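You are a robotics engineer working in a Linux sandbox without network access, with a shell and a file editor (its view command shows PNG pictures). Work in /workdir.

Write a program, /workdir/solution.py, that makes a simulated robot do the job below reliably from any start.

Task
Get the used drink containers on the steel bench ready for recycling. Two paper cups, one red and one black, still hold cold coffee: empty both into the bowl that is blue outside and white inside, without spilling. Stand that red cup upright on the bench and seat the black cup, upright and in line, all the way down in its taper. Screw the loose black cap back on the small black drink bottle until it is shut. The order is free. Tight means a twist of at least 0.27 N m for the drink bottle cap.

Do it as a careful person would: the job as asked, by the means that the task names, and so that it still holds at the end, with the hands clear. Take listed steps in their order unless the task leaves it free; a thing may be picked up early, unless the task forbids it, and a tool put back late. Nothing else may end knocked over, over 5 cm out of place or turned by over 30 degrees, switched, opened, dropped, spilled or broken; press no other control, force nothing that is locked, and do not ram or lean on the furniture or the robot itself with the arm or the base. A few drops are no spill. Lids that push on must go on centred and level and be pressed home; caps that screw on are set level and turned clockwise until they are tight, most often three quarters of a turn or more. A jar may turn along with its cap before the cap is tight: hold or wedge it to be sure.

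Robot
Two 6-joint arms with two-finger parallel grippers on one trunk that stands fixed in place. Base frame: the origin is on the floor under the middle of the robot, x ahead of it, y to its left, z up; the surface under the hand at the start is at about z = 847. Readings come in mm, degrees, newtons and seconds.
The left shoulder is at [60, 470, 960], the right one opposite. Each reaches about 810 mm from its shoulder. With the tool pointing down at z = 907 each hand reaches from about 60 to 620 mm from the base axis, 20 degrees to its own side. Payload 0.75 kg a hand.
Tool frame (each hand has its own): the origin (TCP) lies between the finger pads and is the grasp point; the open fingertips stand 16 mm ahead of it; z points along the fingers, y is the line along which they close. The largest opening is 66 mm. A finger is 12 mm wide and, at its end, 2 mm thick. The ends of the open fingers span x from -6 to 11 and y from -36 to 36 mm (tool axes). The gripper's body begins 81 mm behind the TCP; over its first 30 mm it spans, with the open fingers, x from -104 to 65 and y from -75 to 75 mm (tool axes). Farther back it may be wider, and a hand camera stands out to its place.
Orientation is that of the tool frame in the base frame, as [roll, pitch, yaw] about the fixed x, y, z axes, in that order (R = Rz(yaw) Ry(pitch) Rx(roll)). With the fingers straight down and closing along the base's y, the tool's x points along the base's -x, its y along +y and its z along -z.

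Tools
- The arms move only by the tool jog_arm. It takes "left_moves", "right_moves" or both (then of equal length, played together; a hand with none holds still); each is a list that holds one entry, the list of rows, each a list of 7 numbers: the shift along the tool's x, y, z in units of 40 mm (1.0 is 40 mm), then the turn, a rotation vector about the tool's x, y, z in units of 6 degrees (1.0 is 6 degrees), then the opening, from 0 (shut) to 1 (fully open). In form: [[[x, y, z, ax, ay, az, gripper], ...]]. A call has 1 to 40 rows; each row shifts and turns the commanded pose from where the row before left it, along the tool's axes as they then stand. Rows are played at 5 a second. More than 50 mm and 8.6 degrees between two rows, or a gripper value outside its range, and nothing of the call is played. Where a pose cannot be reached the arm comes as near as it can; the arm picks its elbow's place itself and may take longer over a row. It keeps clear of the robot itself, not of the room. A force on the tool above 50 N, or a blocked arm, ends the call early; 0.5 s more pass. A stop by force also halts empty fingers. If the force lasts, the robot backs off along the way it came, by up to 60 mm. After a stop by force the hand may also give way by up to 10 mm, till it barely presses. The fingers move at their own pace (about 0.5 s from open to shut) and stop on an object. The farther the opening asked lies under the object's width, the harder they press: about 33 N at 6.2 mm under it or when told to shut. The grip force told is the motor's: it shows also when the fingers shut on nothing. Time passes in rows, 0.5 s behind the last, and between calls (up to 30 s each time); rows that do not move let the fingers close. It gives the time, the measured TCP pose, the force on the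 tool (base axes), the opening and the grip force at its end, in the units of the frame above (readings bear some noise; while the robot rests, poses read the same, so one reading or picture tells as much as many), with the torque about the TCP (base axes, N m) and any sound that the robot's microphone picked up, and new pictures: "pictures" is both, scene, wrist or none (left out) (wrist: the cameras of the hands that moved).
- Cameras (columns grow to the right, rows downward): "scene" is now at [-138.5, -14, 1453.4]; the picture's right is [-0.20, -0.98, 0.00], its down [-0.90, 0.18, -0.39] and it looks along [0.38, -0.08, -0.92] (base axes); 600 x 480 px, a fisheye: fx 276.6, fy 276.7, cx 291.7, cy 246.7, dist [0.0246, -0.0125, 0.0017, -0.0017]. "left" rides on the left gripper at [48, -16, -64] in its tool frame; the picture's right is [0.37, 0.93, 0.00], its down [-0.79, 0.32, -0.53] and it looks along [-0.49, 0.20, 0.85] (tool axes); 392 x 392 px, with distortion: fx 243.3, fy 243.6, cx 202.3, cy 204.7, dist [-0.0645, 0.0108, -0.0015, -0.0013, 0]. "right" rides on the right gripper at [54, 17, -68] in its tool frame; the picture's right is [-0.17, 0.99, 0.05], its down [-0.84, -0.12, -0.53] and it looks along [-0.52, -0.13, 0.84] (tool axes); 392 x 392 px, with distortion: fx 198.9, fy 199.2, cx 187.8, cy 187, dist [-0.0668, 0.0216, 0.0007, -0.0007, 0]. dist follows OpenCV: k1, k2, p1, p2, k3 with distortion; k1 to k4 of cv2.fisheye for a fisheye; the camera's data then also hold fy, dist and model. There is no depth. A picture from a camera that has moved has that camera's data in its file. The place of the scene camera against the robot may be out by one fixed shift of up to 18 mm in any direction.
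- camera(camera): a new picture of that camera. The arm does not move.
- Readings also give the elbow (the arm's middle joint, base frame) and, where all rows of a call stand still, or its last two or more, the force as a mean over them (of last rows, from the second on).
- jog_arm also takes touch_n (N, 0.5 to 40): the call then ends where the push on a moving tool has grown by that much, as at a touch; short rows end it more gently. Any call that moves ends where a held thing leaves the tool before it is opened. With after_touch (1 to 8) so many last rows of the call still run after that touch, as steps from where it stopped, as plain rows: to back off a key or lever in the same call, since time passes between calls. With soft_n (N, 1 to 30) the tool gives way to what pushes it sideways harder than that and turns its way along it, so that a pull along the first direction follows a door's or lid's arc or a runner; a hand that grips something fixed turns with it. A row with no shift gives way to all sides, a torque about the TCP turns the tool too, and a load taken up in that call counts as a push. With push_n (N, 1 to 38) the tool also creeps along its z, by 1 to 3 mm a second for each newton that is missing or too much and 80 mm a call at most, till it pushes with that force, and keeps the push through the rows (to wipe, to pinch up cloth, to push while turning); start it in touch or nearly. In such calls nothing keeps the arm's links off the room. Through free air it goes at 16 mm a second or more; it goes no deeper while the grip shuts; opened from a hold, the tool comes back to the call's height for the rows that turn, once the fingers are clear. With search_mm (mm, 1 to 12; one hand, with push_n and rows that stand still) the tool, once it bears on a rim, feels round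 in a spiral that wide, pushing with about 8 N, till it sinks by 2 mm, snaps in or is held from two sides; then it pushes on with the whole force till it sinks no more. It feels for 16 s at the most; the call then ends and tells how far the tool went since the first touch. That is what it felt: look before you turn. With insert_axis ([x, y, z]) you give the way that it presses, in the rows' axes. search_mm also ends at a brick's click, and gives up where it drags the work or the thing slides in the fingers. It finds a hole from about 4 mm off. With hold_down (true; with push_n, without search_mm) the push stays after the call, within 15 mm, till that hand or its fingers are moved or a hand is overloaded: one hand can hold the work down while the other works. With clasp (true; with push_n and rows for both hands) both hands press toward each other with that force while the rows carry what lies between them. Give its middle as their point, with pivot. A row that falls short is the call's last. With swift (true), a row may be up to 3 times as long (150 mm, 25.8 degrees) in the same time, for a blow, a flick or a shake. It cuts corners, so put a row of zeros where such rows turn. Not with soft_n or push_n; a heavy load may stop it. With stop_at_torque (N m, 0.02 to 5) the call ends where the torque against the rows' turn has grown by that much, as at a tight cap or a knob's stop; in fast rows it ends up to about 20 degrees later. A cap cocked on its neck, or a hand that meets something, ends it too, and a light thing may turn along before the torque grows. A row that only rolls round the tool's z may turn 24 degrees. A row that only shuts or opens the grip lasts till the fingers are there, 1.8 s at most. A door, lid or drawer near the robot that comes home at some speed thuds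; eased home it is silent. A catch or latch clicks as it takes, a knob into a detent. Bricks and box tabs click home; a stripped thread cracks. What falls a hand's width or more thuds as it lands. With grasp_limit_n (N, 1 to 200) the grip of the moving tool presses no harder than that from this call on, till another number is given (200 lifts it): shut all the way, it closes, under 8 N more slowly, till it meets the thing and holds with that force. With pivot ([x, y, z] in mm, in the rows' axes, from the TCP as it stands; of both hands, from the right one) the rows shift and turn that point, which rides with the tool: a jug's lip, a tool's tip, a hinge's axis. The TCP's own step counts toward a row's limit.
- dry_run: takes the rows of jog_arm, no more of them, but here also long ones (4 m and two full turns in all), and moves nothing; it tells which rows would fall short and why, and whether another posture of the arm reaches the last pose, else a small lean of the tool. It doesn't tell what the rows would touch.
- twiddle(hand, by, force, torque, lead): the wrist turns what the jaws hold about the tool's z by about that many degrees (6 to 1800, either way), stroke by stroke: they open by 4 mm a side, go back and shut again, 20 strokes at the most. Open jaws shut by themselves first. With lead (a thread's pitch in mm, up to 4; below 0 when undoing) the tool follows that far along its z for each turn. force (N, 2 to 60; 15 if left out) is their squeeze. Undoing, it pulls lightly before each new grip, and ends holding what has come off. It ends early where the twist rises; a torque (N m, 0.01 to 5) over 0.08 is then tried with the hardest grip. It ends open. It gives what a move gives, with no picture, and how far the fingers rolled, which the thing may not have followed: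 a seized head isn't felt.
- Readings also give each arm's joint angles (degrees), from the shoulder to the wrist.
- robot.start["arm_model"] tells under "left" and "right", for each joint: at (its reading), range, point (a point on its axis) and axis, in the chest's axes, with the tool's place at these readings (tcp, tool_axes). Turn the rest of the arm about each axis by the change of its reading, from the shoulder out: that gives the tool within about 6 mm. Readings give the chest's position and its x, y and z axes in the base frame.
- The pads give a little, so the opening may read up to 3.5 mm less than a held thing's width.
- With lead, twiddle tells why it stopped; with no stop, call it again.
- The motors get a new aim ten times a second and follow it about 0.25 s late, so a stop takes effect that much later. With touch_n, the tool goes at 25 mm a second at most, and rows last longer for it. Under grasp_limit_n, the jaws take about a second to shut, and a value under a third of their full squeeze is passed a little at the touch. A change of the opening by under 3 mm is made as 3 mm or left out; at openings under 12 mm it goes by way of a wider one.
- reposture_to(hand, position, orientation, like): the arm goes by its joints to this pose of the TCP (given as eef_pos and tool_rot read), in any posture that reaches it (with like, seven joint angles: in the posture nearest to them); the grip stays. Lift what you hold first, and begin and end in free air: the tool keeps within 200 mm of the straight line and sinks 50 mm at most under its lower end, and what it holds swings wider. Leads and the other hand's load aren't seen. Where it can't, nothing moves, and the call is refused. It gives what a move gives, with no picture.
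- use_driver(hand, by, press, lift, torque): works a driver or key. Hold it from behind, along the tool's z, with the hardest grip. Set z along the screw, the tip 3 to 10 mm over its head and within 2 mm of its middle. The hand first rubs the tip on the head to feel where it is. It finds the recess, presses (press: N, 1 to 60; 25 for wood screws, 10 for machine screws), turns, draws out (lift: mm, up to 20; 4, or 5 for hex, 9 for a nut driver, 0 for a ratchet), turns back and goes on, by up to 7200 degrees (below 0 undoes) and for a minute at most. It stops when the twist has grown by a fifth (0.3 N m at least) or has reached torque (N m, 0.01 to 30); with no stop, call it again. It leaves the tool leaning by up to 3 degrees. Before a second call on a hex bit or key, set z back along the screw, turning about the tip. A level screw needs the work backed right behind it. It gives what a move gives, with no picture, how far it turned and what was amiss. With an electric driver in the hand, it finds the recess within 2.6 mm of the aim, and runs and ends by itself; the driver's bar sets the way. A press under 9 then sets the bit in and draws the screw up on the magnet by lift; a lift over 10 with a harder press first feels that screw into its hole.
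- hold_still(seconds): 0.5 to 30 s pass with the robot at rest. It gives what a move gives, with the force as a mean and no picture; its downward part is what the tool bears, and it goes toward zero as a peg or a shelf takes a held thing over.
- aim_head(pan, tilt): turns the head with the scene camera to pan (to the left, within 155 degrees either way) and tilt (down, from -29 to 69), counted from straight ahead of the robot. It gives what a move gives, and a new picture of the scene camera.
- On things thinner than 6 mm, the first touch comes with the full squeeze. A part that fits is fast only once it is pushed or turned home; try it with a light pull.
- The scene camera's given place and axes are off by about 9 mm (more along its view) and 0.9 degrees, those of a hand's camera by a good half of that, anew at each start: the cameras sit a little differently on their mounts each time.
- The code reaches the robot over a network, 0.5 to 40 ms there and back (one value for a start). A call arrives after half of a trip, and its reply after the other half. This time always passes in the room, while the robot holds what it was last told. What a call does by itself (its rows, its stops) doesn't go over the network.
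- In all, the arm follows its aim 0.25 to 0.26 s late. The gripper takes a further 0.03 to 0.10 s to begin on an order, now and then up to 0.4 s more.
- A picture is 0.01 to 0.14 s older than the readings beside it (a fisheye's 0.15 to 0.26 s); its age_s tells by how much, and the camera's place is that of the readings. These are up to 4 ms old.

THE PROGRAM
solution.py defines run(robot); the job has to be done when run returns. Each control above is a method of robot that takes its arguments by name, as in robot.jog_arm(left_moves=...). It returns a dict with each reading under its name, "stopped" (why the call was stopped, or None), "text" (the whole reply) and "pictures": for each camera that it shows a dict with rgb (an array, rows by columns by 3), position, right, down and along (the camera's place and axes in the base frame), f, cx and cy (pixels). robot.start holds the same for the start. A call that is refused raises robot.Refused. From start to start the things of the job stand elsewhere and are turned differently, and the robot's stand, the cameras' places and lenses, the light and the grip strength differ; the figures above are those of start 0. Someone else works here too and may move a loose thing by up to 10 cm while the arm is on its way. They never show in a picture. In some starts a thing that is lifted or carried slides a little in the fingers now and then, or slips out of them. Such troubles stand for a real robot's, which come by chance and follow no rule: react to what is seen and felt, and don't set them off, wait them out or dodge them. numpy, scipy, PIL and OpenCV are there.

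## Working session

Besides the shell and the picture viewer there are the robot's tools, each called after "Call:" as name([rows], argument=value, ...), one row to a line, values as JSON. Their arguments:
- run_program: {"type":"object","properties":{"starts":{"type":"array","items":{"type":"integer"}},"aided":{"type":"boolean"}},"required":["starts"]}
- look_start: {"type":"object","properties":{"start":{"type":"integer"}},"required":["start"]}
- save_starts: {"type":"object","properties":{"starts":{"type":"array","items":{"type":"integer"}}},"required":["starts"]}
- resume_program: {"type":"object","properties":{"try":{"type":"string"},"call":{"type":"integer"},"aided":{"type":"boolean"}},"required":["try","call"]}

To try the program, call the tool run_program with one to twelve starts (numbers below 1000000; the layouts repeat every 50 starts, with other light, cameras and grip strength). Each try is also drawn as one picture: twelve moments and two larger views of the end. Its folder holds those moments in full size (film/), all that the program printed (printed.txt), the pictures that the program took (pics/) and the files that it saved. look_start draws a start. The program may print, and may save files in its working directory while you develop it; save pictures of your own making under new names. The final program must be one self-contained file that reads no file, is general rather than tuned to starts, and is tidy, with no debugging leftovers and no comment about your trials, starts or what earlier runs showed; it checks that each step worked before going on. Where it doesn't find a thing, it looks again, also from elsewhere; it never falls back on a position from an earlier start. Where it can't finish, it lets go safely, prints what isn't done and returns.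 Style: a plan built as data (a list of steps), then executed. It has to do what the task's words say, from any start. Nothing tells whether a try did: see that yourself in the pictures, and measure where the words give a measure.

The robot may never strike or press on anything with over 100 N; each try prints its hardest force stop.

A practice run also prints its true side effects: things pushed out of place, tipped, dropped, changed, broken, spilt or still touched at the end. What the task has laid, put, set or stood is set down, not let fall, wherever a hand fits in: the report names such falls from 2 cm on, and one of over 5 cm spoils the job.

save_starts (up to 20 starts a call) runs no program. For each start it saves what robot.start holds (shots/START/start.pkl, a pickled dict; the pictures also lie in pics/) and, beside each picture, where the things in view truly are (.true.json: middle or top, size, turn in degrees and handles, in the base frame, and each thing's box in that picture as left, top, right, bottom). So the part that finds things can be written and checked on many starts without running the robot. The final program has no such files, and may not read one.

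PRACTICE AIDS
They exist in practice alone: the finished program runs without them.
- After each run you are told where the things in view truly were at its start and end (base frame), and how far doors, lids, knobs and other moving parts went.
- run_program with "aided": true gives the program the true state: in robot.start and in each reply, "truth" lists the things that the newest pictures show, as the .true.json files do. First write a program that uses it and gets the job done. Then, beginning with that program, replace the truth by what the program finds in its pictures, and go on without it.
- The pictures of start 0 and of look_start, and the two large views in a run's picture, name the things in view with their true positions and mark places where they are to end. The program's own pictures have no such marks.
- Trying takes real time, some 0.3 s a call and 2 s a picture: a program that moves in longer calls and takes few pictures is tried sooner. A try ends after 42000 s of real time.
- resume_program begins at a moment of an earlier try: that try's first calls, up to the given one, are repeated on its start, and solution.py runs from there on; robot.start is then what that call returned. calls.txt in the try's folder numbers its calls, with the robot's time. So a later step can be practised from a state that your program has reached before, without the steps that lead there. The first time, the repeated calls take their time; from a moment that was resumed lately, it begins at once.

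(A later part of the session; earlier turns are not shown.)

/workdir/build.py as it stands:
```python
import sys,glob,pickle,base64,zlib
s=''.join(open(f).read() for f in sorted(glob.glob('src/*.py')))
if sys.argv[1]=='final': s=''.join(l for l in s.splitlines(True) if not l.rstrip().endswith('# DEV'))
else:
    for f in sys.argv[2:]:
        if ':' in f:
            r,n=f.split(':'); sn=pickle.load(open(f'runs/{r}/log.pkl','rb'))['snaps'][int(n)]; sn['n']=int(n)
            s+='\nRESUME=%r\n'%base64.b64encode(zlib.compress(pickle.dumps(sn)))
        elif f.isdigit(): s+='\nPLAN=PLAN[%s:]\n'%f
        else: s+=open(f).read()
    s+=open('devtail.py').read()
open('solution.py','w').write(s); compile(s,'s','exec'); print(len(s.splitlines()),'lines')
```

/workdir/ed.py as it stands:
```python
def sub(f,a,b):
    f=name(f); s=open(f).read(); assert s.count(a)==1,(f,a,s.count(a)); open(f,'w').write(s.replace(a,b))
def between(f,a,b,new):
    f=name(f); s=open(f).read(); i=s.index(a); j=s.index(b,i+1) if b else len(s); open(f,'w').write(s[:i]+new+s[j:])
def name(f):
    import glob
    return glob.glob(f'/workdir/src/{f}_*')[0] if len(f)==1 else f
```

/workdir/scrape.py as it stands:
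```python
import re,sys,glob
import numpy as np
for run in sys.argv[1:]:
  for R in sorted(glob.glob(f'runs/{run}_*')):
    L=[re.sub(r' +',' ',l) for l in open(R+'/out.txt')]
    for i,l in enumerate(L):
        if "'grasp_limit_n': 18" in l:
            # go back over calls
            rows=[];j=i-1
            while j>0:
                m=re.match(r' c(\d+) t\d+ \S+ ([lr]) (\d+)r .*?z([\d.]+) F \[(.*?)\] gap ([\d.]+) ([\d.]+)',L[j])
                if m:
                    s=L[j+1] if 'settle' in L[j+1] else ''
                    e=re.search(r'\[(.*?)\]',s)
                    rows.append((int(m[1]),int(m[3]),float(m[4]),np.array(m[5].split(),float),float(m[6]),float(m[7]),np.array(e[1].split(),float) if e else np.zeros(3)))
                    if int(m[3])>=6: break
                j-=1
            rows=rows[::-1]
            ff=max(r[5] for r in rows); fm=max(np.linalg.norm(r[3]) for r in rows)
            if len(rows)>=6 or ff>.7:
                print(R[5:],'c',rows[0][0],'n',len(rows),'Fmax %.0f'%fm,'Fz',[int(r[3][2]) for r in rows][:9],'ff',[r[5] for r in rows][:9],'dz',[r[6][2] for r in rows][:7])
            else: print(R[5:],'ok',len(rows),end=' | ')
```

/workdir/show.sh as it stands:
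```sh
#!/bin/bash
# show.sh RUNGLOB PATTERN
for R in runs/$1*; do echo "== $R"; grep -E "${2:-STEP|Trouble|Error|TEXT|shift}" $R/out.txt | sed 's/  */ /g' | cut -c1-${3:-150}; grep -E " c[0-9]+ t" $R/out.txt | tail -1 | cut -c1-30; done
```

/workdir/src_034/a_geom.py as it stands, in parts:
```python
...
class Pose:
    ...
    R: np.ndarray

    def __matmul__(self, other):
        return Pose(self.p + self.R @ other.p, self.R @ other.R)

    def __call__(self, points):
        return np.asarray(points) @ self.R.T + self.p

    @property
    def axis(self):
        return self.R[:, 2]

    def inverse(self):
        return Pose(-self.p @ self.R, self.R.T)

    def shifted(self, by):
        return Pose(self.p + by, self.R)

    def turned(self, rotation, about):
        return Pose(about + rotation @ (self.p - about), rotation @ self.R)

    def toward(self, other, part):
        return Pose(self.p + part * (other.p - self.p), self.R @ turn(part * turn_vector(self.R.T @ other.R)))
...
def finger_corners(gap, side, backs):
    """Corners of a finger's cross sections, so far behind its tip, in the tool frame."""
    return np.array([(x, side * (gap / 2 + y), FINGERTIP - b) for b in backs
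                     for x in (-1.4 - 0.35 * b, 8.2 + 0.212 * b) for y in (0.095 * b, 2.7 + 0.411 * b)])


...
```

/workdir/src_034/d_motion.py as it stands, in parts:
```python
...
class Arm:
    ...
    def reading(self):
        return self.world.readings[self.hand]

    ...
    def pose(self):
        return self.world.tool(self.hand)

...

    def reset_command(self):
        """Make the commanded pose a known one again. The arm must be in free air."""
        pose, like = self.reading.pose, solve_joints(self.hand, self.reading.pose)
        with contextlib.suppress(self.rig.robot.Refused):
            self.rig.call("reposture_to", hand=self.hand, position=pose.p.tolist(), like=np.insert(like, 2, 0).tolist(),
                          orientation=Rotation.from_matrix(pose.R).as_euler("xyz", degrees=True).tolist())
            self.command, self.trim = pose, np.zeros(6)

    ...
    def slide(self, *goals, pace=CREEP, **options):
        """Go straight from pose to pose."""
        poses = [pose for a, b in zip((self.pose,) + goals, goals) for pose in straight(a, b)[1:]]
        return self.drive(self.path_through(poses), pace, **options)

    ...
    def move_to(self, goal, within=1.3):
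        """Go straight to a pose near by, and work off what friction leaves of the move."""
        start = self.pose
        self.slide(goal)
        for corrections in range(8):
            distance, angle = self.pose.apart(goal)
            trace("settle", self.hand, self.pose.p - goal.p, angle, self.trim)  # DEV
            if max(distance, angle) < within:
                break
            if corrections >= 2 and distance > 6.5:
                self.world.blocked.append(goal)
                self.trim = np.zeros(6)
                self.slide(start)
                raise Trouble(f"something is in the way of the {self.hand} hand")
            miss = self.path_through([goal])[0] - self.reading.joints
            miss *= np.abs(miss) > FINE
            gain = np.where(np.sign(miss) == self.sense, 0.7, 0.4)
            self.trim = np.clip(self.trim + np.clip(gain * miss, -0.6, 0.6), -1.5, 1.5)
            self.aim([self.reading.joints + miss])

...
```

```bash
cd /workdir && cat > /tmp/e.py <<'E'
from ed import *
sub('d','''    def reset_command(self):''','''    @property
    def scrapes(self):
        """Whether the bench pushes on the tips of the open fingers."""
        tips = self.pose(finger_corners(self.reading.gap, 1, [0]))[:, 2].min()
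        return self.hand not in self.world.held and self.reading.squeeze > 1 and tips < self.world.bench + 5

    def reset_command(self):''')
sub('d','''        for corrections in range(8):
            distance, angle''','''        for corrections in range(8):
            if self.scrapes:
                goal, self.trim = goal.shifted(Z * (self.pose.p[2] + 2 - goal.p[2])), np.zeros(6)
                self.slide(goal)
            distance, angle''')
E
PYTHONPATH=. python3 /tmp/e.py; cat t_dry.py | head -80; cat exp_moves.py
```

```text
# kinematic dry run of the whole plan with perfect perception, on really surveyed worlds (tmp/rack.pkl)
from dev import *
import dev, traceback
dev.friction_lead=lambda *a:0
D={d[0][9:]:d for d in pickle.load(open('tmp/rack.pkl','rb'))}
class Fake:
    class Refused(Exception): pass
    def __init__(s,st):
        s.start=geo.start(st); R=read_arms(s.start); s.pose={h:R[h].pose for h in HANDS}; s.gap={h:66 for h in HANDS}; s.rows=0; s.calls=0; s.tw=0
    def reply(s,stop=None):
        r=dict(stopped=stop,text='')
        for h in HANDS:
            q=solve_joints(h,s.pose[h]); assert q is not None and abs(q[5])<175 and abs(q[3])<175 and q[4]<126,q
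            r.update({h+'_eef_pos':s.pose[h].p,h+'_tool_rot':Rotation.from_matrix(s.pose[h].R).as_euler('xyz',degrees=True),h+'_joint angles':np.insert(q,2,0),h+'_finger_gap':s.gap[h],h+'_finger_force':3,h+'_moment':Z*.5})
        return r
    def jog_arm(s,**k):
        h='left' if 'left_moves' in k else 'right'; s.calls+=1
        for r in k[h+'_moves'][0]:
            q0=solve_joints(h,s.pose[h]); s.pose[h]=s.pose[h]@Pose(np.array(r[:3])*40,turn(np.array(r[3:6])*6)); s.rows+=1; s.reply()
            assert np.abs(solve_joints(h,s.pose[h])-q0).max()<30,'jump'
            e=s.rig.arms[h].engaged; s.gap[h]=max(66*r[6],1.9*SHAPES[e].radius if e else 0)
        return s.reply('torque' if k.get('stop_at_torque')==.09 else None)
    def reposture_to(s,**k): return s.reply()
    hold_still=reposture_to
NB=Rig.note_bare_spots
def job(a):
    key,moved=(a.split('/')+[None])[:2]; st=int(key)%50
    EV.clear(); t=time.time(); F=Fake(st); out=[]; r,d,R,snap,rack=D[key]
    def survey(g):
        F.rig=g; W=g.world
        for h in HANDS: g.park(h)
        v=View('scene',d,{h:Reading(Pose(x[0],x[1]),x[2],x[3]) for h,x in R.items()})
        at(dict(snaps={0:snap}),W,0); g.homes={n:W.place(n) for n in SHAPES}; W.find_rack(v); NB(g,v)
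        g.bare_spots+=[p for p in grid(np.arange(250,700,25),np.arange(-350,351,25),[W.bench]) if any(np.linalg.norm(p-g.homes[n])<30 for n in ('red cup','cap','bottle'))]
        if moved is not None:
            G=np.random.default_rng(st*100+int(moved)); n=list(SHAPES)[int(moved)%5]
            for _ in range(100):
                p=W.place(n)+turn(Z*G.uniform(0,360))@X*G.uniform(50,100)
                if W.from_rack(p+Z)>SHAPES[n].radius+10 and all(np.linalg.norm(p-W.place(o))>SHAPES[o].radius+SHAPES[n].radius+15 for o in W.standing if o!=n): W.put(n,p,1); out.append(f'[{n} {(p-g.homes[n])[:2].round()}]'); break
    Rig.note_bare_spots=lambda g,o:0; PLAN[0].action=survey; Rig.picture=lambda g,c:None; Rig.study=lambda g,v:dict.fromkeys(g.world.standing,True); World.sight_in_hand=lambda w,v,n,g:g
    World.sight_mouth=lambda w,v,p:p; World.rim_spacing=lambda w,v:27; World.shows_coffee=lambda *a:False
    def touch(arm,pose,most,lag=0): arm.slide(pose.shifted(-Z*{10:5,4:0,22:12}[most])); return True
    dev.lower_to_touch=touch; dev.print=lambda *a:out.append(a[0][:90]) if 'All' not in a[0] and a[0][:90] not in out else 0
    try: run(F)
    except Exception: out.append(traceback.format_exc()[-200:].replace(chr(10),' '))
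    o=[f'{e[2][:3]}>{e[3][0]}({e[4][0]:.0f},{e[4][1]:.0f}) {e[1]:.1f}' if e[0]=='shift' else f'put{e[2]:.1f}' if e[0]=='put' else f'pour {e[1][0]}{e[2]:.1f}/{e[3][2]:.0f}' for e in EV if e[0]=='shift' and e[3] or e[0] in('put','pour')]
    return f'{a} {time.time()-t:.0f}s {F.rows}r '+' '.join(dict.fromkeys(o))+' '+' | '.join(out)
if __name__=='__main__':
    from multiprocessing import Pool
    for o in Pool(2).imap(job,sys.argv[1:] or list(D)): print(o,flush=True)

# emulate "someone moves a thing" (belief shifted after locate) and slips (fingers opened after the lift)
_locate = Rig.locate; _take = take; EXP = dict(done=set())
def _loc(self, *names):
    v = _locate(self, *names); w = self.world
    G = EXP.setdefault('G', np.random.default_rng(int(self.robot.start['pictures']['scene']['rgb'].sum())))
    victims = EXP.setdefault('v', list(G.permutation(list(SHAPES))[:2]))
    for n in names:
        if n in victims and n not in EXP['done']:
            EXP['done'].add(n)
            for _ in range(200):
                p = w.place(n) + turn(Z * G.uniform(0, 360)) @ X * G.uniform(40, 100)
                if w.has_room(n, p) and w.from_rack(p + Z) > SHAPES[n].radius + 15 and min(np.linalg.norm(p - s) for s in self.bare_spots) < 40:
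                    say('EXP moved', n, w.place(n) - p); w.put(n, p, 1.5); break
            break
    return v
Rig.locate = _loc
def take(rig, hand, name, grip, onward=None):
    g = _take(rig, hand, name, grip, onward); a = rig.arms[hand]
    if name == 'cap' and 'slip' not in EXP['done'] and EXP['G'].random() < 0.4:
        EXP['done'].add('slip'); say('EXP slip', name)
        a.slide(a.pose.shifted(Z * 6))
        rig.call('jog_arm', **{hand + '_moves': [[[0] * 6 + [0.6]] * 2]}); a.set_gap(0)
    return g
```

```bash
cd /workdir && sed -i "s/h+'_finger_force':3,/h+'_finger_force':s.ff[h],/; s/s.rows=0; s.calls=0; s.tw=0/s.rows=0; s.calls=0; s.tw=0; s.ff={h:0 for h in HANDS}/; s/1.9\*SHAPES\[e\].radius if e else 0)$/1.9*SHAPES[e].radius if e else 0); s.ff[h]=3*(s.gap[h]>66*r[6]+.01)/" t_dry.py && cat exp_tail.py && cat abort_tail.py && python3 build.py dev exp_tail.py abort_tail.py
```

```text
PLAN = [PLAN[0], PLAN[7], PLAN[8]]

_call = Rig.call
def _c(self, control, **a):
    r = _call(self, control, **a)
    if 'crack' in r['text'] or r['clock'] > 900: raise SystemError
    return r
Rig.call = _c
1986 lines
```

Call:
run_program(starts=[56,61], aided=true)

```text
start 56: the program ran to its end; ended at 219 s after 151 calls; force stops 0; side effects: none; picture: runs/042_start56/film.png
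truly, at the start (base frame, mm): used paper cup middle [269.0, 52.0, 885.0], turned -170.0 degrees; used bowl middle [451.0, 71.0, 890.0], turned 112.0 degrees; steel bench top top [613.0, 487.0, 856.0], turned -89.0 degrees; used paper cup middle [352.0, 268.0, 885.0], turned 105.0 degrees; empty drink bottle middle [307.0, -66.0, 937.0], turned 150.0 degrees; used fork middle [438.0, 398.0, 867.0], turned -108.0 degrees; drink bottle cap middle [384.0, -96.0, 862.0], turned -92.0 degrees; used teaspoon middle [538.0, 414.0, 863.0], turned -98.0 degrees
truly, at the end (base frame, mm): used paper cup middle [269.0, 52.0, 885.0], turned -170.0 degrees; used bowl middle [451.0, 71.0, 890.0], turned 112.0 degrees; steel bench top top [613.0, 487.0, 856.0], turned -89.0 degrees; used paper cup middle [352.0, 268.0, 885.0], turned 105.0 degrees; empty drink bottle middle [310.0, -63.0, 937.0], turned 44.0 degrees; used fork middle [438.0, 398.0, 867.0], turned -108.0 degrees; used teaspoon middle [538.0, 414.0, 863.0], turned -98.0 degrees; drink bottle cap middle [310.0, -63.0, 1015.0], turned -71.0 degrees
All steps are done.

start 61: the program ran to its end; ended at 196 s after 143 calls; force stops 0; side effects: none; picture: runs/042_start61/film.png
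truly, at the start (base frame, mm): used paper cup middle [515.0, 90.0, 882.0], turned 68.0 degrees; used bowl middle [535.0, 267.0, 887.0], turned 169.0 degrees; steel bench top top [617.0, 669.0, 853.0], turned -85.0 degrees; used paper cup middle [369.0, 197.0, 882.0], turned 166.0 degrees; empty drink bottle middle [542.0, -8.0, 934.0], turned 54.0 degrees; drink bottle cap middle [434.0, 49.0, 859.0], turned -137.0 degrees
truly, at the end (base frame, mm): used paper cup middle [515.0, 90.0, 882.0], turned 68.0 degrees; used bowl middle [535.0, 267.0, 887.0], turned 169.0 degrees; steel bench top top [617.0, 669.0, 853.0], turned -85.0 degrees; used paper cup middle [369.0, 197.0, 882.0], turned 166.0 degrees; empty drink bottle middle [347.0, 118.0, 934.0], turned 67.0 degrees; used fork middle [523.0, 469.0, 864.0], turned -83.0 degrees; drink bottle cap middle [347.0, 118.0, 1012.0], turned 167.0 degrees; used teaspoon middle [615.0, 498.0, 860.0], turned -80.0 degrees
All steps are done.
```

```bash
cd /workdir && python3 scrape.py 042 | sed 's/np.float64(\([-0-9.]*\))/\1/g' | cut -c1-230; echo; sed 's/TEXT stops so far.*//' runs/042_start56/out.txt | sed 's/  */ /g' | awk '/ c29 /,/grasp_limit/' | grep -v "sight.*\(bowl\|cup\|bottle\)" | cut -c1-170; ./show.sh 042 "^ *(stroke|twist|Trouble)" 60; nproc; timeout 550 python3 t_dry.py 2>&1 | cut -c1-200
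```

```text
042_start56 c 29 n 4 Fmax 20 Fz [9, 11, -7, -2] ff [0.9, 1.1, 0.0, 0.0] dz [0.3, 0.0, 0.0, -0.4]
042_start56 ok 5 | 042_start61 ok 3 | 

 c29 t57 w67/17 r 10r z871.9 F [-2.7 -6.2 9.6] gap 48.40 0.90 
 settle right [ 1.0 -2.9 0.3] 0.22 [0.0 0.0 0.0 0.0 0.0 0.0]
 c30 t58 w68/17 r 1r z872.0 F [ 1.9 -3.4 11.0] gap 48.40 1.10 
 c31 t59 w69/17 r 1r z874.0 F [-4.3 -3.8 -7.7] gap 48.10 0.00 
 settle right [ 0.8 -0.2 0.0] 0.21 [0.0 0.0 0.0 0.0 0.0 0.0]
 c32 picture v14 right
 sight v14 right cap ag 1.00 seen 1.00 chi 2 [ 0.4 0.7 -2.9 0.7 -0.2 -0.0] 
 c33 t60 w70/17 r 1r z872.1 F [15.3 13.2 -2.5] gap 47.80 0.00 
 settle right [ 1.1 -0.5 -0.4] 0.32 [0.0 0.0 0.0 0.0 0.0 0.0]
 c34 t62 w72/17 r 2r {'grasp_limit_n': 18} z872.1 F [9.3 6.7 0.3] gap 29.90 15.60 
== runs/042_start56
 stroke 121.20 0.05 v36 TRUE cap-bottle [ 0.0 -1.0 78.0] yaw
 stroke -119.20 -0.10 v38 TRUE cap-bottle [ 0.0 -2.0 78.0] y
 twist -117.20 0.17 29.60 v39 TRUE cap-bottle [-1.0 -2.0 78.
 twist -116.30 0.45 29.60 v40 TRUE cap-bottle [-1.0 -2.0 78.
  c151 t219 w284/19 reposture_
== runs/042_start61
 stroke 61.20 -0.09 v35 TRUE cap-bottle [-1.0 1.0 79.0] yaw 
 twist 62.20 0.41 29.40 v36 TRUE cap-bottle [ 0.0 0.0 78.0] 
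 twist 63.30 0.75 29.40 v37 TRUE cap-bottle [-1.0 0.0 78.0] 
  c143 t196 w226/12 reposture_
2
1 28s 1224r pour r1.7/50 put0.2 bot>r(350,-125) 3.1 bot>r(550,-225) 1.9 
27 40s 1137r pour l1.1/58 put0.2 bot>r(300,-75) 2.8 
8 21s 1170r pour l2.2/43 put0.4 pour l2.1/43 bot>r(450,-150) 6.3 cap>r(525,-200) 3.2 
30 55s 1290r pour l1.1/58 put0.2 bot>r(300,-75) 2.7 bot>r(525,-200) 1.9 
35 49s 1276r pour r0.9/58 put0.3 pour l1.7/50 bot>r(300,-75) 3.1 bot>r(575,-150) 2.1 
11 30s 1280r pour l1.0/58 put0.5 pour l0.9/58 bot>l(350,150) 4.0 bot>l(525,0) 2.1 
2 16s 1051r pour l1.8/50 put0.2 bot>r(400,-150) 4.2 
22 42s 1281r pour l1.1/58 put0.4 bot>r(250,-100) 2.7 bot>r(550,-225) 2.1 
3 56s 1206r pour l0.9/58 put0.5 bot>r(325,-100) 4.8 cap>r(425,-175) 2.3 
4 39s 1255r pour r1.7/50 put0.8 pour l1.1/58 bot>r(325,-100) 2.8 bot>r(450,-225) 1.9 
5 51s 1238r pour r1.5/50 put0.4 bla>l(375,50) 2.3 pour r1.4/58 bot>r(400,-150) 5.5 cap>r(475,-250) 2.2 
6 40s 1090r pour l1.0/58 put0.2 cap>r(375,-175) 1.9 
9 31s 1373r pour l2.2/43 put0.4 bot>r(400,175) 6.9 cap>r(425,75) 2.8 bot>r(675,-175) 3.0 
14 21s 1201r pour r3.1/43 put0.3 pour r2.9/43 bot>r(375,-100) 3.0 bot>r(525,-200) 1.9 
21 44s 1210r pour r1.9/50 put0.5 pour l3.4/43 bot>r(375,-100) 3.8 bot>r(500,-275) 1.9 
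31 46s 1239r pour l1.8/50 put0.2 bot>r(325,-75) 3.3 bot>r(525,-200) 1.9 
32 54s 1122r pour r1.4/58 put0.3 pour l1.8/50 bot>r(300,-125) 3.1 
7 38s 1267r pour l2.7/43 put0.4 pour l2.6/43 bot>r(350,-75) 4.4 bot>r(575,-150) 2.0 
52 20s 1053r pour l1.8/50 put0.2 pour l1.7/50 bot>r(400,-150) 4.2 
59 28s 1393r pour l2.7/43 put0.8 bot>r(425,175) 7.7 cap>r(450,50) 3.1 bot>r(675,-175) 3.3 
60 28s 1258r pour r1.7/58 put0.7 pour r1.7/50 bot>r(300,-125) 3.3 bot>r(575,-175) 2.1 
62 46s 1334r pour l1.0/58 put0.3 bot>r(325,-150) 3.2 bot>r(525,-175) 1.9 
63 32s 1234r pour r1.3/58 put0.4 pour r1.2/58 bot>r(275,-75) 3.5 bot>r(600,-225) 2.2 
65 30s 1150r pour l1.1/58 put0.6 pour l1.2/58 bot>r(350,-200) 3.3 bot>r(525,-250) 1.8 
66 38s 1231r pour r2.2/43 put0.4 pour l1.8/50 bot>r(325,-125) 3.0 bot>r(600,-150) 2.0 
67 38s 1272r pour l1.3/58 put0.8 bot>r(275,-100) 2.6 bot>r(500,-275) 2.0 
```

```bash
cd /workdir && python3 build.py dev exp_moves.py abort_tail.py
```

```text
2008 lines
```

Call:
run_program(starts=[108,159,84,127,130,85,112,114,116,120,128,129], aided=true)

```text
start 108: the program ran to its end; ended at 596 s after 405 calls; force stops 0; side effects: none; picture: runs/043_start108/film.png
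truly, at the start (base frame, mm): used paper cup middle [434.0, -6.0, 886.0], turned 177.0 degrees; used bowl middle [588.0, 49.0, 890.0], turned -69.0 degrees; steel bench top top [706.0, 490.0, 856.0], turned -84.0 degrees; used paper cup middle [403.0, 159.0, 886.0], turned -34.0 degrees; empty drink bottle middle [459.0, -149.0, 937.0], turned 67.0 degrees; drink bottle cap middle [537.0, -120.0, 862.0], turned -72.0 degrees
truly, at the end (base frame, mm): used paper cup middle [458.0, -50.0, 886.0], turned 164.0 degrees; used bowl middle [588.0, 49.0, 890.0], turned -69.0 degrees; steel bench top top [706.0, 490.0, 856.0], turned -84.0 degrees; used paper cup middle [458.0, -50.0, 914.0], turned 34.0 degrees; empty drink bottle middle [460.0, -140.0, 937.0], turned -8.0 degrees; drink bottle cap middle [460.0, -140.0, 1016.0], turned -125.0 degrees; used fork middle [525.0, 314.0, 867.0], turned -48.0 degrees
truly, parts that move: steel bench drawer slides from 0 (shut) to 605 (open) mm: 0 at the start, 0 to 0 on the way, 0 at the end
Trying to set the cap on the bottle: the cap slipped out of the right hand
All steps are done.

start 159: the program ran to its end; ended at 546 s after 355 calls; force stops 0; side effects: none; picture: runs/043_start159/film.png
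truly, at the start (base frame, mm): used paper cup middle [437.0, 59.0, 889.0], turned 104.0 degrees; used bowl middle [661.0, 136.0, 894.0], turned 160.0 degrees; steel bench top top [721.0, 501.0, 860.0], turned -87.0 degrees; used paper cup middle [426.0, 167.0, 889.0], turned -59.0 degrees; empty drink bottle middle [723.0, -173.0, 941.0], turned -76.0 degrees; drink bottle cap middle [515.0, -112.0, 866.0], turned -36.0 degrees
truly, at the end (base frame, mm): used paper cup middle [441.0, 25.0, 889.0], turned 98.0 degrees; used bowl middle [661.0, 136.0, 894.0], turned 160.0 degrees; steel bench top top [721.0, 501.0, 860.0], turned -87.0 degrees; used paper cup middle [441.0, 25.0, 916.0], turned -158.0 degrees; empty drink bottle middle [658.0, -176.0, 941.0], turned -96.0 degrees
truly, parts that move: steel bench drawer slides from 0 (shut) to 605 (open) mm: 0 at the start, 0 to 0 on the way, 0 at the end; dryer start button slides from 0 (shut) to 4 (open) mm: -0 at the start, -0 to -0 on the way, -0 at the end
Trying to set the cap on the bottle: the cap slipped out of the right hand
All steps are done.

start 84: the program ran to its end; ended at 445 s after 302 calls; force stops 0; side effects: none; picture: runs/043_start84/film.png
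truly, at the start (base frame, mm): used paper cup middle [370.0, -149.0, 873.0], turned 147.0 degrees; used bowl middle [552.0, 81.0, 878.0], turned 102.0 degrees; steel bench top top [616.0, 450.0, 844.0], turned -84.0 degrees; used paper cup middle [375.0, 157.0, 873.0], turned -6.0 degrees; empty drink bottle middle [540.0, -210.0, 925.0], turned -45.0 degrees; drink bottle cap middle [443.0, -167.0, 850.0], turned -103.0 degrees; used fork middle [526.0, 285.0, 854.0], turned -97.0 degrees
truly, at the end (base frame, mm): used paper cup middle [365.0, 19.0, 873.0], turned -126.0 degrees; used bowl middle [552.0, 81.0, 878.0], turned 102.0 degrees; steel bench top top [616.0, 450.0, 844.0], turned -84.0 degrees; used paper cup middle [365.0, 19.0, 900.0], turned -125.0 degrees; empty drink bottle middle [544.0, -199.0, 925.0], turned -131.0 degrees; drink bottle cap middle [544.0, -199.0, 1003.0], turned -74.0 degrees; used fork middle [526.0, 285.0, 854.0], turned -97.0 degrees
truly, parts that move: steel bench drawer slides from 0 (shut) to 605 (open) mm: 0 at the start, 0 to 0 on the way, 0 at the end
All steps are done.

start 127: the program ran to its end; ended at 459 s after 299 calls; force stops 0; side effects: none; picture: runs/043_start127/film.png
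truly, at the start (base frame, mm): used paper cup middle [321.0, 31.0, 875.0], turned -158.0 degrees; used bowl middle [476.0, 28.0, 880.0], turned -7.0 degrees; steel bench top top [635.0, 426.0, 846.0], turned -90.0 degrees; used paper cup middle [340.0, 132.0, 875.0], turned -178.0 degrees; empty drink bottle middle [452.0, -119.0, 927.0], turned 166.0 degrees; drink bottle cap middle [385.0, -168.0, 852.0], turned -129.0 degrees; used fork middle [461.0, 321.0, 857.0], turned -123.0 degrees; used teaspoon middle [548.0, 274.0, 853.0], turned -111.0 degrees
truly, at the end (base frame, mm): used paper cup middle [322.0, 29.0, 875.0], turned -155.0 degrees; used bowl middle [476.0, 28.0, 880.0], turned -7.0 degrees; steel bench top top [635.0, 426.0, 846.0], turned -90.0 degrees; used paper cup middle [322.0, 30.0, 903.0], turned -82.0 degrees; empty drink bottle middle [311.0, -101.0, 927.0], turned -17.0 degrees; used fork middle [461.0, 321.0, 857.0], turned -123.0 degrees; drink bottle cap middle [311.0, -101.0, 1005.0], turned -95.0 degrees; used teaspoon middle [548.0, 274.0, 853.0], turned -111.0 degrees
truly, parts that move: steel bench drawer slides from 0 (shut) to 605 (open) mm: 0 at the start, 0 to 0 on the way, 0 at the end
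All steps are done.

start 130: the program ran to its end; ended at 574 s after 370 calls; force stops 0; side effects: none; picture: runs/043_start130/film.png
truly, at the start (base frame, mm): used paper cup middle [377.0, 59.0, 881.0], turned 110.0 degrees; used bowl middle [505.0, 46.0, 886.0], turned 161.0 degrees; steel bench top top [630.0, 439.0, 852.0], turned -90.0 degrees; used paper cup middle [360.0, 213.0, 881.0], turned 168.0 degrees; empty drink bottle middle [536.0, -213.0, 933.0], turned 174.0 degrees; drink bottle cap middle [379.0, -160.0, 858.0], turned -58.0 degrees
truly, at the end (base frame, mm): used paper cup middle [319.0, 18.0, 881.0], turned -156.0 degrees; used bowl middle [505.0, 46.0, 886.0], turned 161.0 degrees; steel bench top top [630.0, 439.0, 852.0], turned -90.0 degrees; used paper cup middle [319.0, 18.0, 909.0], turned 36.0 degrees; empty drink bottle middle [546.0, -206.0, 933.0], turned -21.0 degrees; used fork middle [505.0, 370.0, 862.0], turned -112.0 degrees; drink bottle cap middle [546.0, -206.0, 1011.0], turned -130.0 degrees
truly, parts that move: steel bench drawer slides from 0 (shut) to 605 (open) mm: 0 at the start, 0 to 0 on the way, 0 at the end; dryer start button slides from 0 (shut) to 4 (open) mm: -0 at the start, -0 to -0 on the way, -0 at the end
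Trying to set the cap on the bottle: the cap slipped out of the right hand
All steps are done.

start 85: the program ran to its end; ended at 517 s after 331 calls; force stops 0; side effects: none; picture: runs/043_start85/film.png
truly, at the start (base frame, mm): used paper cup middle [284.0, 48.0, 877.0], turned -81.0 degrees; used bowl middle [442.0, -62.0, 882.0], turned -67.0 degrees; steel bench top top [620.0, 395.0, 848.0], turned -92.0 degrees; used paper cup middle [376.0, 280.0, 877.0], turned 179.0 degrees; empty drink bottle middle [568.0, -153.0, 929.0], turned -87.0 degrees; drink bottle cap middle [356.0, -178.0, 854.0], turned -127.0 degrees; used fork middle [520.0, 327.0, 859.0], turned -115.0 degrees
truly, at the end (base frame, mm): used paper cup middle [277.0, 51.0, 877.0], turned -93.0 degrees; used bowl middle [442.0, -62.0, 882.0], turned -67.0 degrees; steel bench top top [620.0, 395.0, 848.0], turned -92.0 degrees; used paper cup middle [277.0, 51.0, 905.0], turned 17.0 degrees; empty drink bottle middle [554.0, -172.0, 929.0], turned 147.0 degrees; used fork middle [520.0, 327.0, 859.0], turned -115.0 degrees; drink bottle cap middle [554.0, -172.0, 1007.0], turned 145.0 degrees
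truly, parts that move: steel bench drawer slides from 0 (shut) to 605 (open) mm: 0 at the start, 0 to 0 on the way, 0 at the end; dryer start button slides from 0 (shut) to 4 (open) mm: -0 at the start, -0 to -0 on the way, -0 at the end
Trying to empty the black cup: the left hand doesn't see the black cup where it should be
Trying to set the cap on the bottle: the cap slipped out of the right hand
All steps are done.

start 112: the program ran to its end; ended at 529 s after 324 calls; force stops 0; side effects: none; picture: runs/043_start112/film.png
truly, at the start (base frame, mm): used paper cup middle [336.0, -66.0, 870.0], turned -152.0 degrees; used bowl middle [476.0, 53.0, 875.0], turned -94.0 degrees; steel bench top top [606.0, 523.0, 841.0], turned -86.0 degrees; used paper cup middle [345.0, 252.0, 870.0], turned 42.0 degrees; empty drink bottle middle [530.0, -171.0, 922.0], turned -7.0 degrees; drink bottle cap middle [398.0, -93.0, 847.0], turned -108.0 degrees
truly, at the end (base frame, mm): used paper cup middle [323.0, 100.0, 870.0], turned -124.0 degrees; used bowl middle [476.0, 53.0, 875.0], turned -94.0 degrees; steel bench top top [606.0, 523.0, 841.0], turned -86.0 degrees; used paper cup middle [323.0, 100.0, 898.0], turned 23.0 degrees; empty drink bottle middle [450.0, -144.0, 922.0], turned 83.0 degrees; used fork middle [430.0, 432.0, 852.0], turned -60.0 degrees; drink bottle cap middle [450.0, -144.0, 1000.0], turned 100.0 degrees; used teaspoon middle [545.0, 368.0, 848.0], turned -82.0 degrees; used teacup middle [639.0, 539.0, 876.0], turned -75.0 degrees
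truly, parts that move: steel bench drawer slides from 0 (shut) to 605 (open) mm: 0 at the start, 0 to 0 on the way, 0 at the end
Trying to set the cap on the bottle: the cap slipped out of the right hand
All steps are done.

start 114: the program ran to its end; ended at 518 s after 347 calls; force stops 0; side effects: none; picture: runs/043_start114/film.png
truly, at the start (base frame, mm): used paper cup middle [450.0, -87.0, 880.0], turned 111.0 degrees; used bowl middle [611.0, -13.0, 885.0], turned -10.0 degrees; steel bench top top [744.0, 341.0, 851.0], turned -97.0 degrees; used paper cup middle [415.0, 154.0, 880.0], turned -51.0 degrees; empty drink bottle middle [523.0, -200.0, 932.0], turned -61.0 degrees; drink bottle cap middle [446.0, -212.0, 857.0], turned -43.0 degrees
truly, at the end (base frame, mm): used paper cup middle [453.0, -84.0, 880.0], turned 107.0 degrees; used bowl middle [611.0, -13.0, 885.0], turned -10.0 degrees; steel bench top top [744.0, 341.0, 851.0], turned -97.0 degrees; used paper cup middle [453.0, -84.0, 907.0], turned 105.0 degrees; empty drink bottle middle [530.0, -196.0, 932.0], turned -139.0 degrees; drink bottle cap middle [530.0, -196.0, 1010.0], turned 95.0 degrees
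truly, parts that move: steel bench drawer slides from 0 (shut) to 605 (open) mm: 0 at the start, 0 to 0 on the way, 0 at the end
Trying to put the black cup in the red one: the black cup didn't go into the red one
All steps are done.

start 116: the program ran to its end; ended at 483 s after 305 calls; force stops 0; side effects: none; picture: runs/043_start116/film.png
truly, at the start (base frame, mm): used paper cup middle [417.0, -89.0, 874.0], turned -69.0 degrees; used bowl middle [553.0, 11.0, 879.0], turned 22.0 degrees; steel bench top top [639.0, 407.0, 845.0], turned -89.0 degrees; used paper cup middle [387.0, 253.0, 874.0], turned 152.0 degrees; empty drink bottle middle [615.0, -150.0, 926.0], turned 68.0 degrees; drink bottle cap middle [413.0, -183.0, 851.0], turned -115.0 degrees; used fork middle [531.0, 306.0, 856.0], turned -53.0 degrees
truly, at the end (base frame, mm): used paper cup middle [354.0, 24.0, 874.0], turned 31.0 degrees; used bowl middle [553.0, 11.0, 879.0], turned 22.0 degrees; steel bench top top [639.0, 407.0, 845.0], turned -89.0 degrees; used paper cup middle [354.0, 24.0, 901.0], turned 144.0 degrees; empty drink bottle middle [608.0, -157.0, 926.0], turned -154.0 degrees; used fork middle [531.0, 306.0, 856.0], turned -53.0 degrees
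truly, parts that move: steel bench drawer slides from 0 (shut) to 605 (open) mm: 0 at the start, 0 to 0 on the way, 0 at the end; pump bottle of dish soap pump slides from 0 (shut) to 13 (open) mm: -0 at the start, -0 to -0 on the way, -0 at the end
All steps are done.

start 120: the program ran to its end; ended at 511 s after 347 calls; force stops 0; side effects: none; picture: runs/043_start120/film.png
truly, at the start (base frame, mm): used paper cup middle [352.0, -44.0, 885.0], turned -103.0 degrees; used bowl middle [517.0, 66.0, 890.0], turned 86.0 degrees; steel bench top top [627.0, 389.0, 856.0], turned -88.0 degrees; used paper cup middle [290.0, 156.0, 885.0], turned -92.0 degrees; empty drink bottle middle [504.0, -285.0, 937.0], turned 17.0 degrees; drink bottle cap middle [396.0, -214.0, 862.0], turned -147.0 degrees; used fork middle [456.0, 300.0, 867.0], turned -51.0 degrees
truly, at the end (base frame, mm): used paper cup middle [346.0, -4.0, 885.0], turned -86.0 degrees; used bowl middle [517.0, 66.0, 890.0], turned 86.0 degrees; steel bench top top [627.0, 389.0, 856.0], turned -88.0 degrees; used paper cup middle [346.0, -3.0, 913.0], turned 20.0 degrees; empty drink bottle middle [500.0, -306.0, 937.0], turned -111.0 degrees; drink bottle cap middle [500.0, -306.0, 1015.0], turned 175.0 degrees; used fork middle [456.0, 300.0, 867.0], turned -51.0 degrees
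truly, parts that move: steel bench drawer slides from 0 (shut) to 605 (open) mm: 0 at the start, 0 to 0 on the way, 0 at the end
Trying to set the cap on the bottle: the cap slipped out of the right hand
All steps are done.

start 128: the program ran to its end; ended at 540 s after 381 calls; force stops 0; side effects: none; picture: runs/043_start128/film.png
truly, at the start (base frame, mm): used paper cup middle [323.0, -119.0, 876.0], turned -99.0 degrees; used bowl middle [534.0, 71.0, 881.0], turned -103.0 degrees; steel bench top top [650.0, 337.0, 847.0], turned -95.0 degrees; used paper cup middle [411.0, 195.0, 876.0], turned 76.0 degrees; empty drink bottle middle [532.0, -237.0, 928.0], turned -104.0 degrees; drink bottle cap middle [355.0, -237.0, 853.0], turned -67.0 degrees; used fork middle [516.0, 287.0, 858.0], turned -92.0 degrees
truly, at the end (base frame, mm): used paper cup middle [312.0, -23.0, 876.0], turned 29.0 degrees; used bowl middle [534.0, 71.0, 881.0], turned -103.0 degrees; steel bench top top [650.0, 337.0, 847.0], turned -95.0 degrees; used paper cup middle [312.0, -23.0, 904.0], turned 71.0 degrees; empty drink bottle middle [544.0, -226.0, 928.0], turned 87.0 degrees; drink bottle cap middle [544.0, -226.0, 1006.0], turned -130.0 degrees; used fork middle [516.0, 287.0, 858.0], turned -92.0 degrees
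truly, parts that move: steel bench drawer slides from 0 (shut) to 605 (open) mm: 0 at the start, 0 to 0 on the way, 0 at the end; pump bottle of dish soap pump slides from 0 (shut) to 13 (open) mm: -0 at the start, -0 to -0 on the way, -0 at the end
Trying to put the black cup in the red one: the black cup didn't go into the red one
Trying to set the cap on the bottle: the right hand doesn't see the bottle where it should be
All steps are done.

start 129: the program ran to its end; ended at 553 s after 360 calls; force stops 0; side effects: none; picture: runs/043_start129/film.png
truly, at the start (base frame, mm): used paper cup middle [370.0, -29.0, 878.0], turned -158.0 degrees; used bowl middle [551.0, 41.0, 883.0], turned 156.0 degrees; steel bench top top [638.0, 413.0, 849.0], turned -93.0 degrees; used paper cup middle [432.0, 215.0, 878.0], turned -6.0 degrees; empty drink bottle middle [534.0, -154.0, 930.0], turned 27.0 degrees; drink bottle cap middle [361.0, -157.0, 855.0], turned -42.0 degrees; used fork middle [550.0, 286.0, 860.0], turned -78.0 degrees
truly, at the end (base frame, mm): used paper cup middle [352.0, 26.0, 878.0], turned 112.0 degrees; used bowl middle [551.0, 41.0, 883.0], turned 156.0 degrees; steel bench top top [638.0, 413.0, 849.0], turned -93.0 degrees; used paper cup middle [352.0, 26.0, 906.0], turned -26.0 degrees; empty drink bottle middle [532.0, -149.0, 930.0], turned -114.0 degrees; drink bottle cap middle [532.0, -149.0, 1009.0], turned -50.0 degrees; used fork middle [550.0, 286.0, 860.0], turned -78.0 degrees
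truly, parts that move: steel bench drawer slides from 0 (shut) to 605 (open) mm: 0 at the start, 0 to 0 on the way, 0 at the end; pump bottle of dish soap pump slides from 0 (shut) to 13 (open) mm: -0 at the start, -0 to -0 on the way, -0 at the end
Trying to set the cap on the bottle: the cap slipped out of the right hand
All steps are done.
```

```bash
cd /workdir; cp -r src src_043; for R in runs/043*; do echo -n "$R "; grep -E "^ *twist" $R/out.txt | tail -1 | sed 's/  */ /g' | cut -c1-75; done; for s in 114 128; do echo == $s; sed 's/  */ /g' runs/043_start$s/out.txt | awk '/STEP .* put the black cup/,/STEP .* press/' | grep -v "sight.*\(bowl\|cap\|bottle\)" | cut -c1-150 | head -48; done
```

```text
runs/043_start108  twist -147.10 0.48 29.50 v91 TRUE cap-bottle [ 0.0 0.0 79.0] yaw -77.0 165
runs/043_start112  twist 75.30 0.43 29.40 v91 TRUE cap-bottle [ 0.0 0.0 78.0] yaw 83.0 99.0 t
runs/043_start114  twist 116.50 0.60 29.40 v90 TRUE cap-bottle [-1.0 0.0 78.0] yaw 137.0 9.0 
runs/043_start116  twist -129.90 0.64 26.90 v77 TRUE cap-bottle [-6.0 1.0 78.0] yaw -38.0 -94
runs/043_start120  twist 60.00 0.57 29.20 v85 TRUE cap-bottle [ 0.0 0.0 79.0] yaw 41.0 -35.0 
runs/043_start127  twist -134.50 0.46 29.40 v86 TRUE cap-bottle [ 2.0 2.0 78.0] yaw -16.0 -95
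runs/043_start128  twist 104.20 0.42 29.40 v109 TRUE cap-bottle [ 1.0 0.0 78.0] yaw -135.0 6.
runs/043_start129  twist 71.80 0.48 29.40 v90 TRUE cap-bottle [ 0.0 -1.0 78.0] yaw 23.0 85.0 
runs/043_start130  twist -145.40 0.49 29.50 v87 TRUE cap-bottle [ 0.0 0.0 78.0] yaw 116.0 5.0
runs/043_start159  twist 66.60 0.44 29.60 v90 TRUE cap-bottle [-1.0 0.0 78.0] yaw -48.0 -13.0
runs/043_start84  twist 101.80 0.43 29.60 v81 TRUE cap-bottle [-1.0 -1.0 78.0] yaw -91.0 -34
runs/043_start85  twist 71.10 0.47 29.20 v95 TRUE cap-bottle [ 1.0 0.0 79.0] yaw -164.0 -167
== 114
STEP 106 put the black cup in the red one
 c107 t184 w1684/19 l 27r z961.3 F [ 2.1 -3.4 6.0] gap 44.20 2.90 
 c108 picture v38 left
 sight v38 left black cup ag 1.00 seen 0.66 chi -0 [-0.1 -0.1 -0.1 -0.2 -0.3 0.1] 
 c109 t187 w1692/19 l 13r z958.5 F [-3.5 5.9 2.6] gap 44.20 2.60 
 c110 picture v39 left
 sight v39 left black cup ag 0.98 seen 0.68 chi -0 [-0.1 0.2 0.1 -0.1 -0.0 0.1] 
 c111 picture v40 scene
 sight v40 scene red cup ag 0.85 seen 0.93 chi 0 [-0.2 0.0 1.6 -0.1 0.7 -0.8] 
 c112 t188 w1698/19 l 1r z953.0 F [ 16.8 -26.9 -0.2] gap 44.20 3.20 
 settle left [-0.3 1.3 -9.1] 0.66 [ 0.0 -0.0 0.0 0.0 0.0 -0.0]
 c113 t189 w1700/19 l 1r z960.3 F [ 7.3 -11.3 -5.1] gap 44.20 2.60 
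 settle left [ 0.0 0.5 -1.9] 0.71 [ 0.0 -0.3 -0.3 0.0 0.2 -0.0]
 c114 t190 w1701/19 l 1r z963.0 F [ 18.6 -28.0 1.1] gap 44.20 3.10 
 settle left [ 0.9 -0.1 0.7] 0.45 [ 0.1 -0.5 -0.1 -0.2 -0.1 -0.0]
 c115 t192 w1707/19 l 9r z937.5 F [ 5.2 -7.2 8.2] gap 44.20 2.10 
 nested [ 1.0 -2.0 7.9]
 c116 picture v41 left
 sight v41 left black cup ag 0.70 seen 0.50 chi -5 [-13.9 -1.8 -4.4 0.6 -25.3 -0.5] 
 c117 t194 w1715/19 l 7r z956.9 F [ 0.0 0.5 -8.8] gap 42.90 3.70 
 Trouble the black cup didn't go into the red one
 put black cup 0.06 [409.2 159.5 850.7]
 c118 picture v42 scene
 sight v42 scene red cup ag 0.87 seen 0.84 chi 1 [-0.2 -1.1 1.8 1.5 -0.0 0.0] 
 c119 t203 w1737/20 l 36r z899.0 F [ 1.5 -2.1 6.5] gap 42.90 3.10 
 c120 picture v43 left
 sight v43 left black cup ag 1.00 seen 0.62 chi -5 [ 7.4 3.1 10.5 2.0 19.3 -0.4] 
 c121 picture v44 scene
 sight v44 scene red cup ag 0.82 seen 1.00 chi 0 [ 0.3 -0.6 0.8 0.2 -0.2 0.2] 
 c122 t207 w1751/21 l 18r z893.7 F [-2.7 5.9 3.1] gap 42.90 2.90 
 settle left [-0.6 -1.6 0.4] 0.51 [ 0.0 -0.3 -0.1 -0.1 -0.0 -0.0]
 c123 t208 w1753/21 l 1r z894.1 F [ 0.8 -0.5 4.1] gap 42.90 3.00 
 settle left [ 0.4 -1.2 0.8] 0.37 [ 0.0 -0.3 0.1 -0.5 -0.0 -0.0]
 c124 t209 w1754/21 l 1r z893.6 F [-5.0 7.4 2.1] gap 42.90 3.30 
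 settle left [ 0.6 -0.9 0.3] 0.32 [-0.0 -0.3 0.1 -0.5 -0.0 -0.0]
 c125 t210 w1756/21 l 1r z891.9 F [ 0.0 -2.8 6.0] gap 42.90 2.80 
 touch 4 1.35
 c126 t210 w1758/21 l 2r z889.0 F [ 1.4 -2.3 5.9] gap 42.90 2.80 
 touch 7 4.26
 c127 t212 w1760/21 l 2r z886.8 F [ 0.5 -3.8 7.2] gap 42.90 3.10 
 touch 10 6.44
 c128 t213 w1765/21 l 2r z886.9 F [ 1.7 -2.6 0.6] gap 65.80 0.10 
 c129 t216 w1768/21 l 8r z945.5 F [ 0.2 2.2 -9.4] gap 65.80 0.00 
 c130 picture v45 left
 sight v45 left black cup ag 0.90 seen 1.00 chi 0 [ 0.4 -0.3 -3.5 0.0 0.2 0.4] 
 c131 t220 w1776/21 l 18r z1157.8 F [ -9.3 -1.3 -11.9] gap 65.80 0.20 
 c132 t220 w1777/21 reposture_to l 0r {'hand': 'left', 'position': [304.3, 461.7, 1157.8], 'like': [1.202111432525949, -20.075562983121593, 0.0, 91.58
STEP 132 put the black cup in the red one
== 128
STEP 94 put the black cup in the red one
 c95 t192 w1729/37 l 25r z958.4 F [ 2.1 -1.7 5.4] gap 38.90 3.40 
 c96 picture v35 left
 sight v35 left black cup ag 1.00 seen 0.57 chi -5 [ -6.8 -1.0 -10.4 0.4 2.8 -0.4] 
 sight v35 left red cup ag 0.93 seen 0.56 chi 2 [ 1.4 1.9 -5.5 -1.8 -0.5 -0.4] 
 c97 t195 w1737/37 l 12r z946.0 F [ 2.4 -0.5 5.9] gap 37.80 4.30 
 c98 picture v36 left
 sight v36 left black cup ag 1.00 seen 0.53 chi -0 [-2.0 -0.2 -3.3 -0.0 -0.0 0.1] 
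 sight v36 left red cup ag 0.87 seen 0.65 chi 2 [ 2.0 -1.1 -0.5 1.6 0.4 -0.3] 
 c99 picture v37 scene
 sight v37 scene red cup ag 0.72 seen 1.00 chi 1 [ 0.6 0.8 1.6 -0.3 0.9 -0.9] 
 c100 t196 w1742/38 l 1r z939.7 F [-10.1 13.6 0.1] gap 37.80 4.90 
 settle left [-0.8 1.0 -3.1] 0.40 [ 0.0 -0.0 0.0 0.0 0.0 0.0]
 c101 t197 w1743/38 l 1r z940.9 F [-2.0 -0.6 -7.0] gap 37.80 4.90 
 settle left [ 1.7 0.8 -1.9] 0.57 [ 0.0 -0.1 -0.1 0.0 0.0 0.0]
 c102 t198 w1745/38 l 1r z942.2 F [ 2.7 -1.8 -6.4] gap 37.80 4.70 
 settle left [ 2.1 0.2 -0.6] 0.69 [ 0.0 -0.2 -0.1 0.0 0.0 0.0]
 c103 t198 w1746/38 l 1r z944.2 F [ 12.9 -13.4 -3.2] gap 37.80 4.40 
 settle left [ 1.1 -0.3 1.4] 0.93 [ 0.1 -0.3 -0.0 0.0 0.0 0.0]
 c104 t199 w1747/38 l 1r z942.0 F [ 2.6 -2.6 4.7] gap 37.80 4.70 
 settle left [-0.7 0.8 -0.9] 1.06 [ 0.1 -0.2 -0.0 0.0 0.1 0.0]
 c105 t200 w1749/38 l 1r z941.9 F [-11.5 13.4 -0.5] gap 37.80 4.70 
 settle left [-0.8 0.3 -1.0] 0.31 [ 0.1 -0.1 -0.1 0.0 0.1 0.4]
 c106 t200 w1750/38 l 1r z941.8 F [-4.5 7.2 0.5] gap 37.80 4.70 
 settle left [-0.2 -0.0 -1.1] 0.26 [ 0.1 -0.1 -0.1 0.0 0.1 0.4]
 c107 t202 w1754/38 l 6r z925.5 F [ 3.4 -1.7 5.6] gap 37.80 4.50 
 nested [-0.8 -0.4 2.0]
 c108 picture v38 left
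 sight v38 left black cup ag 0.98 seen 0.55 chi -0 [ 0.1 -0.1 -0.3 -0.1 -0.6 0.2] 
 c109 t204 w1759/38 l 6r z944.7 F [-0.1 1.0 -9.1] gap 37.80 4.40 
 Trouble the black cup didn't go into the red one
 put black cup 0.43 [425.8 193.5 846.0]
 c110 picture v39 scene
 sight v39 scene red cup ag 0.76 seen 1.00 chi 0 [ 0.5 0.6 0.7 -0.5 0.2 -0.2] 
 c111 t212 w1781/39 l 32r z892.1 F [ 2.7 -0.6 5.4] gap 37.80 4.30 
 c112 picture v40 left
 sight v40 left black cup ag 0.98 seen 0.55 chi -0 [ 0.7 -0.3 -0.4 0.1 -0.2 -0.1] 
 c113 picture v41 scene
 sight v41 scene red cup ag 0.81 seen 1.00 chi 0 [-0.0 0.4 0.1 -0.8 0.5 -0.5] 
 c114 t214 w1787/39 l 5r z879.5 F [1.0 0.9 4.7] gap 37.80 4.60 
 settle left [-0.4 0.5 1.2] 0.18 [ 0.1 -0.1 -0.1 0.0 0.1 0.2]
 c115 t215 w1789/39 l 1r z878.3 F [ 2.2 -0.5 4.2] gap 37.80 4.20 
 settle left [-1.0 0.6 0.0] 0.27 [ 0.1 0.1 -0.1 0.0 0.1 0.2]
 c116 t216 w1791/39 l 1r z874.1 F [-3.1 3.2 4.9] gap 37.90 4.50 
 touch 4 4.20
 c117 t216 w1793/39 l 1r z873.3 F [0.1 1.7 6.5] gap 37.60 4.00 
 touch 7 5.01
 c118 t217 w1795/39 l 2r z869.5 F [0.3 0.1 7.0] gap 37.50 3.60 
```

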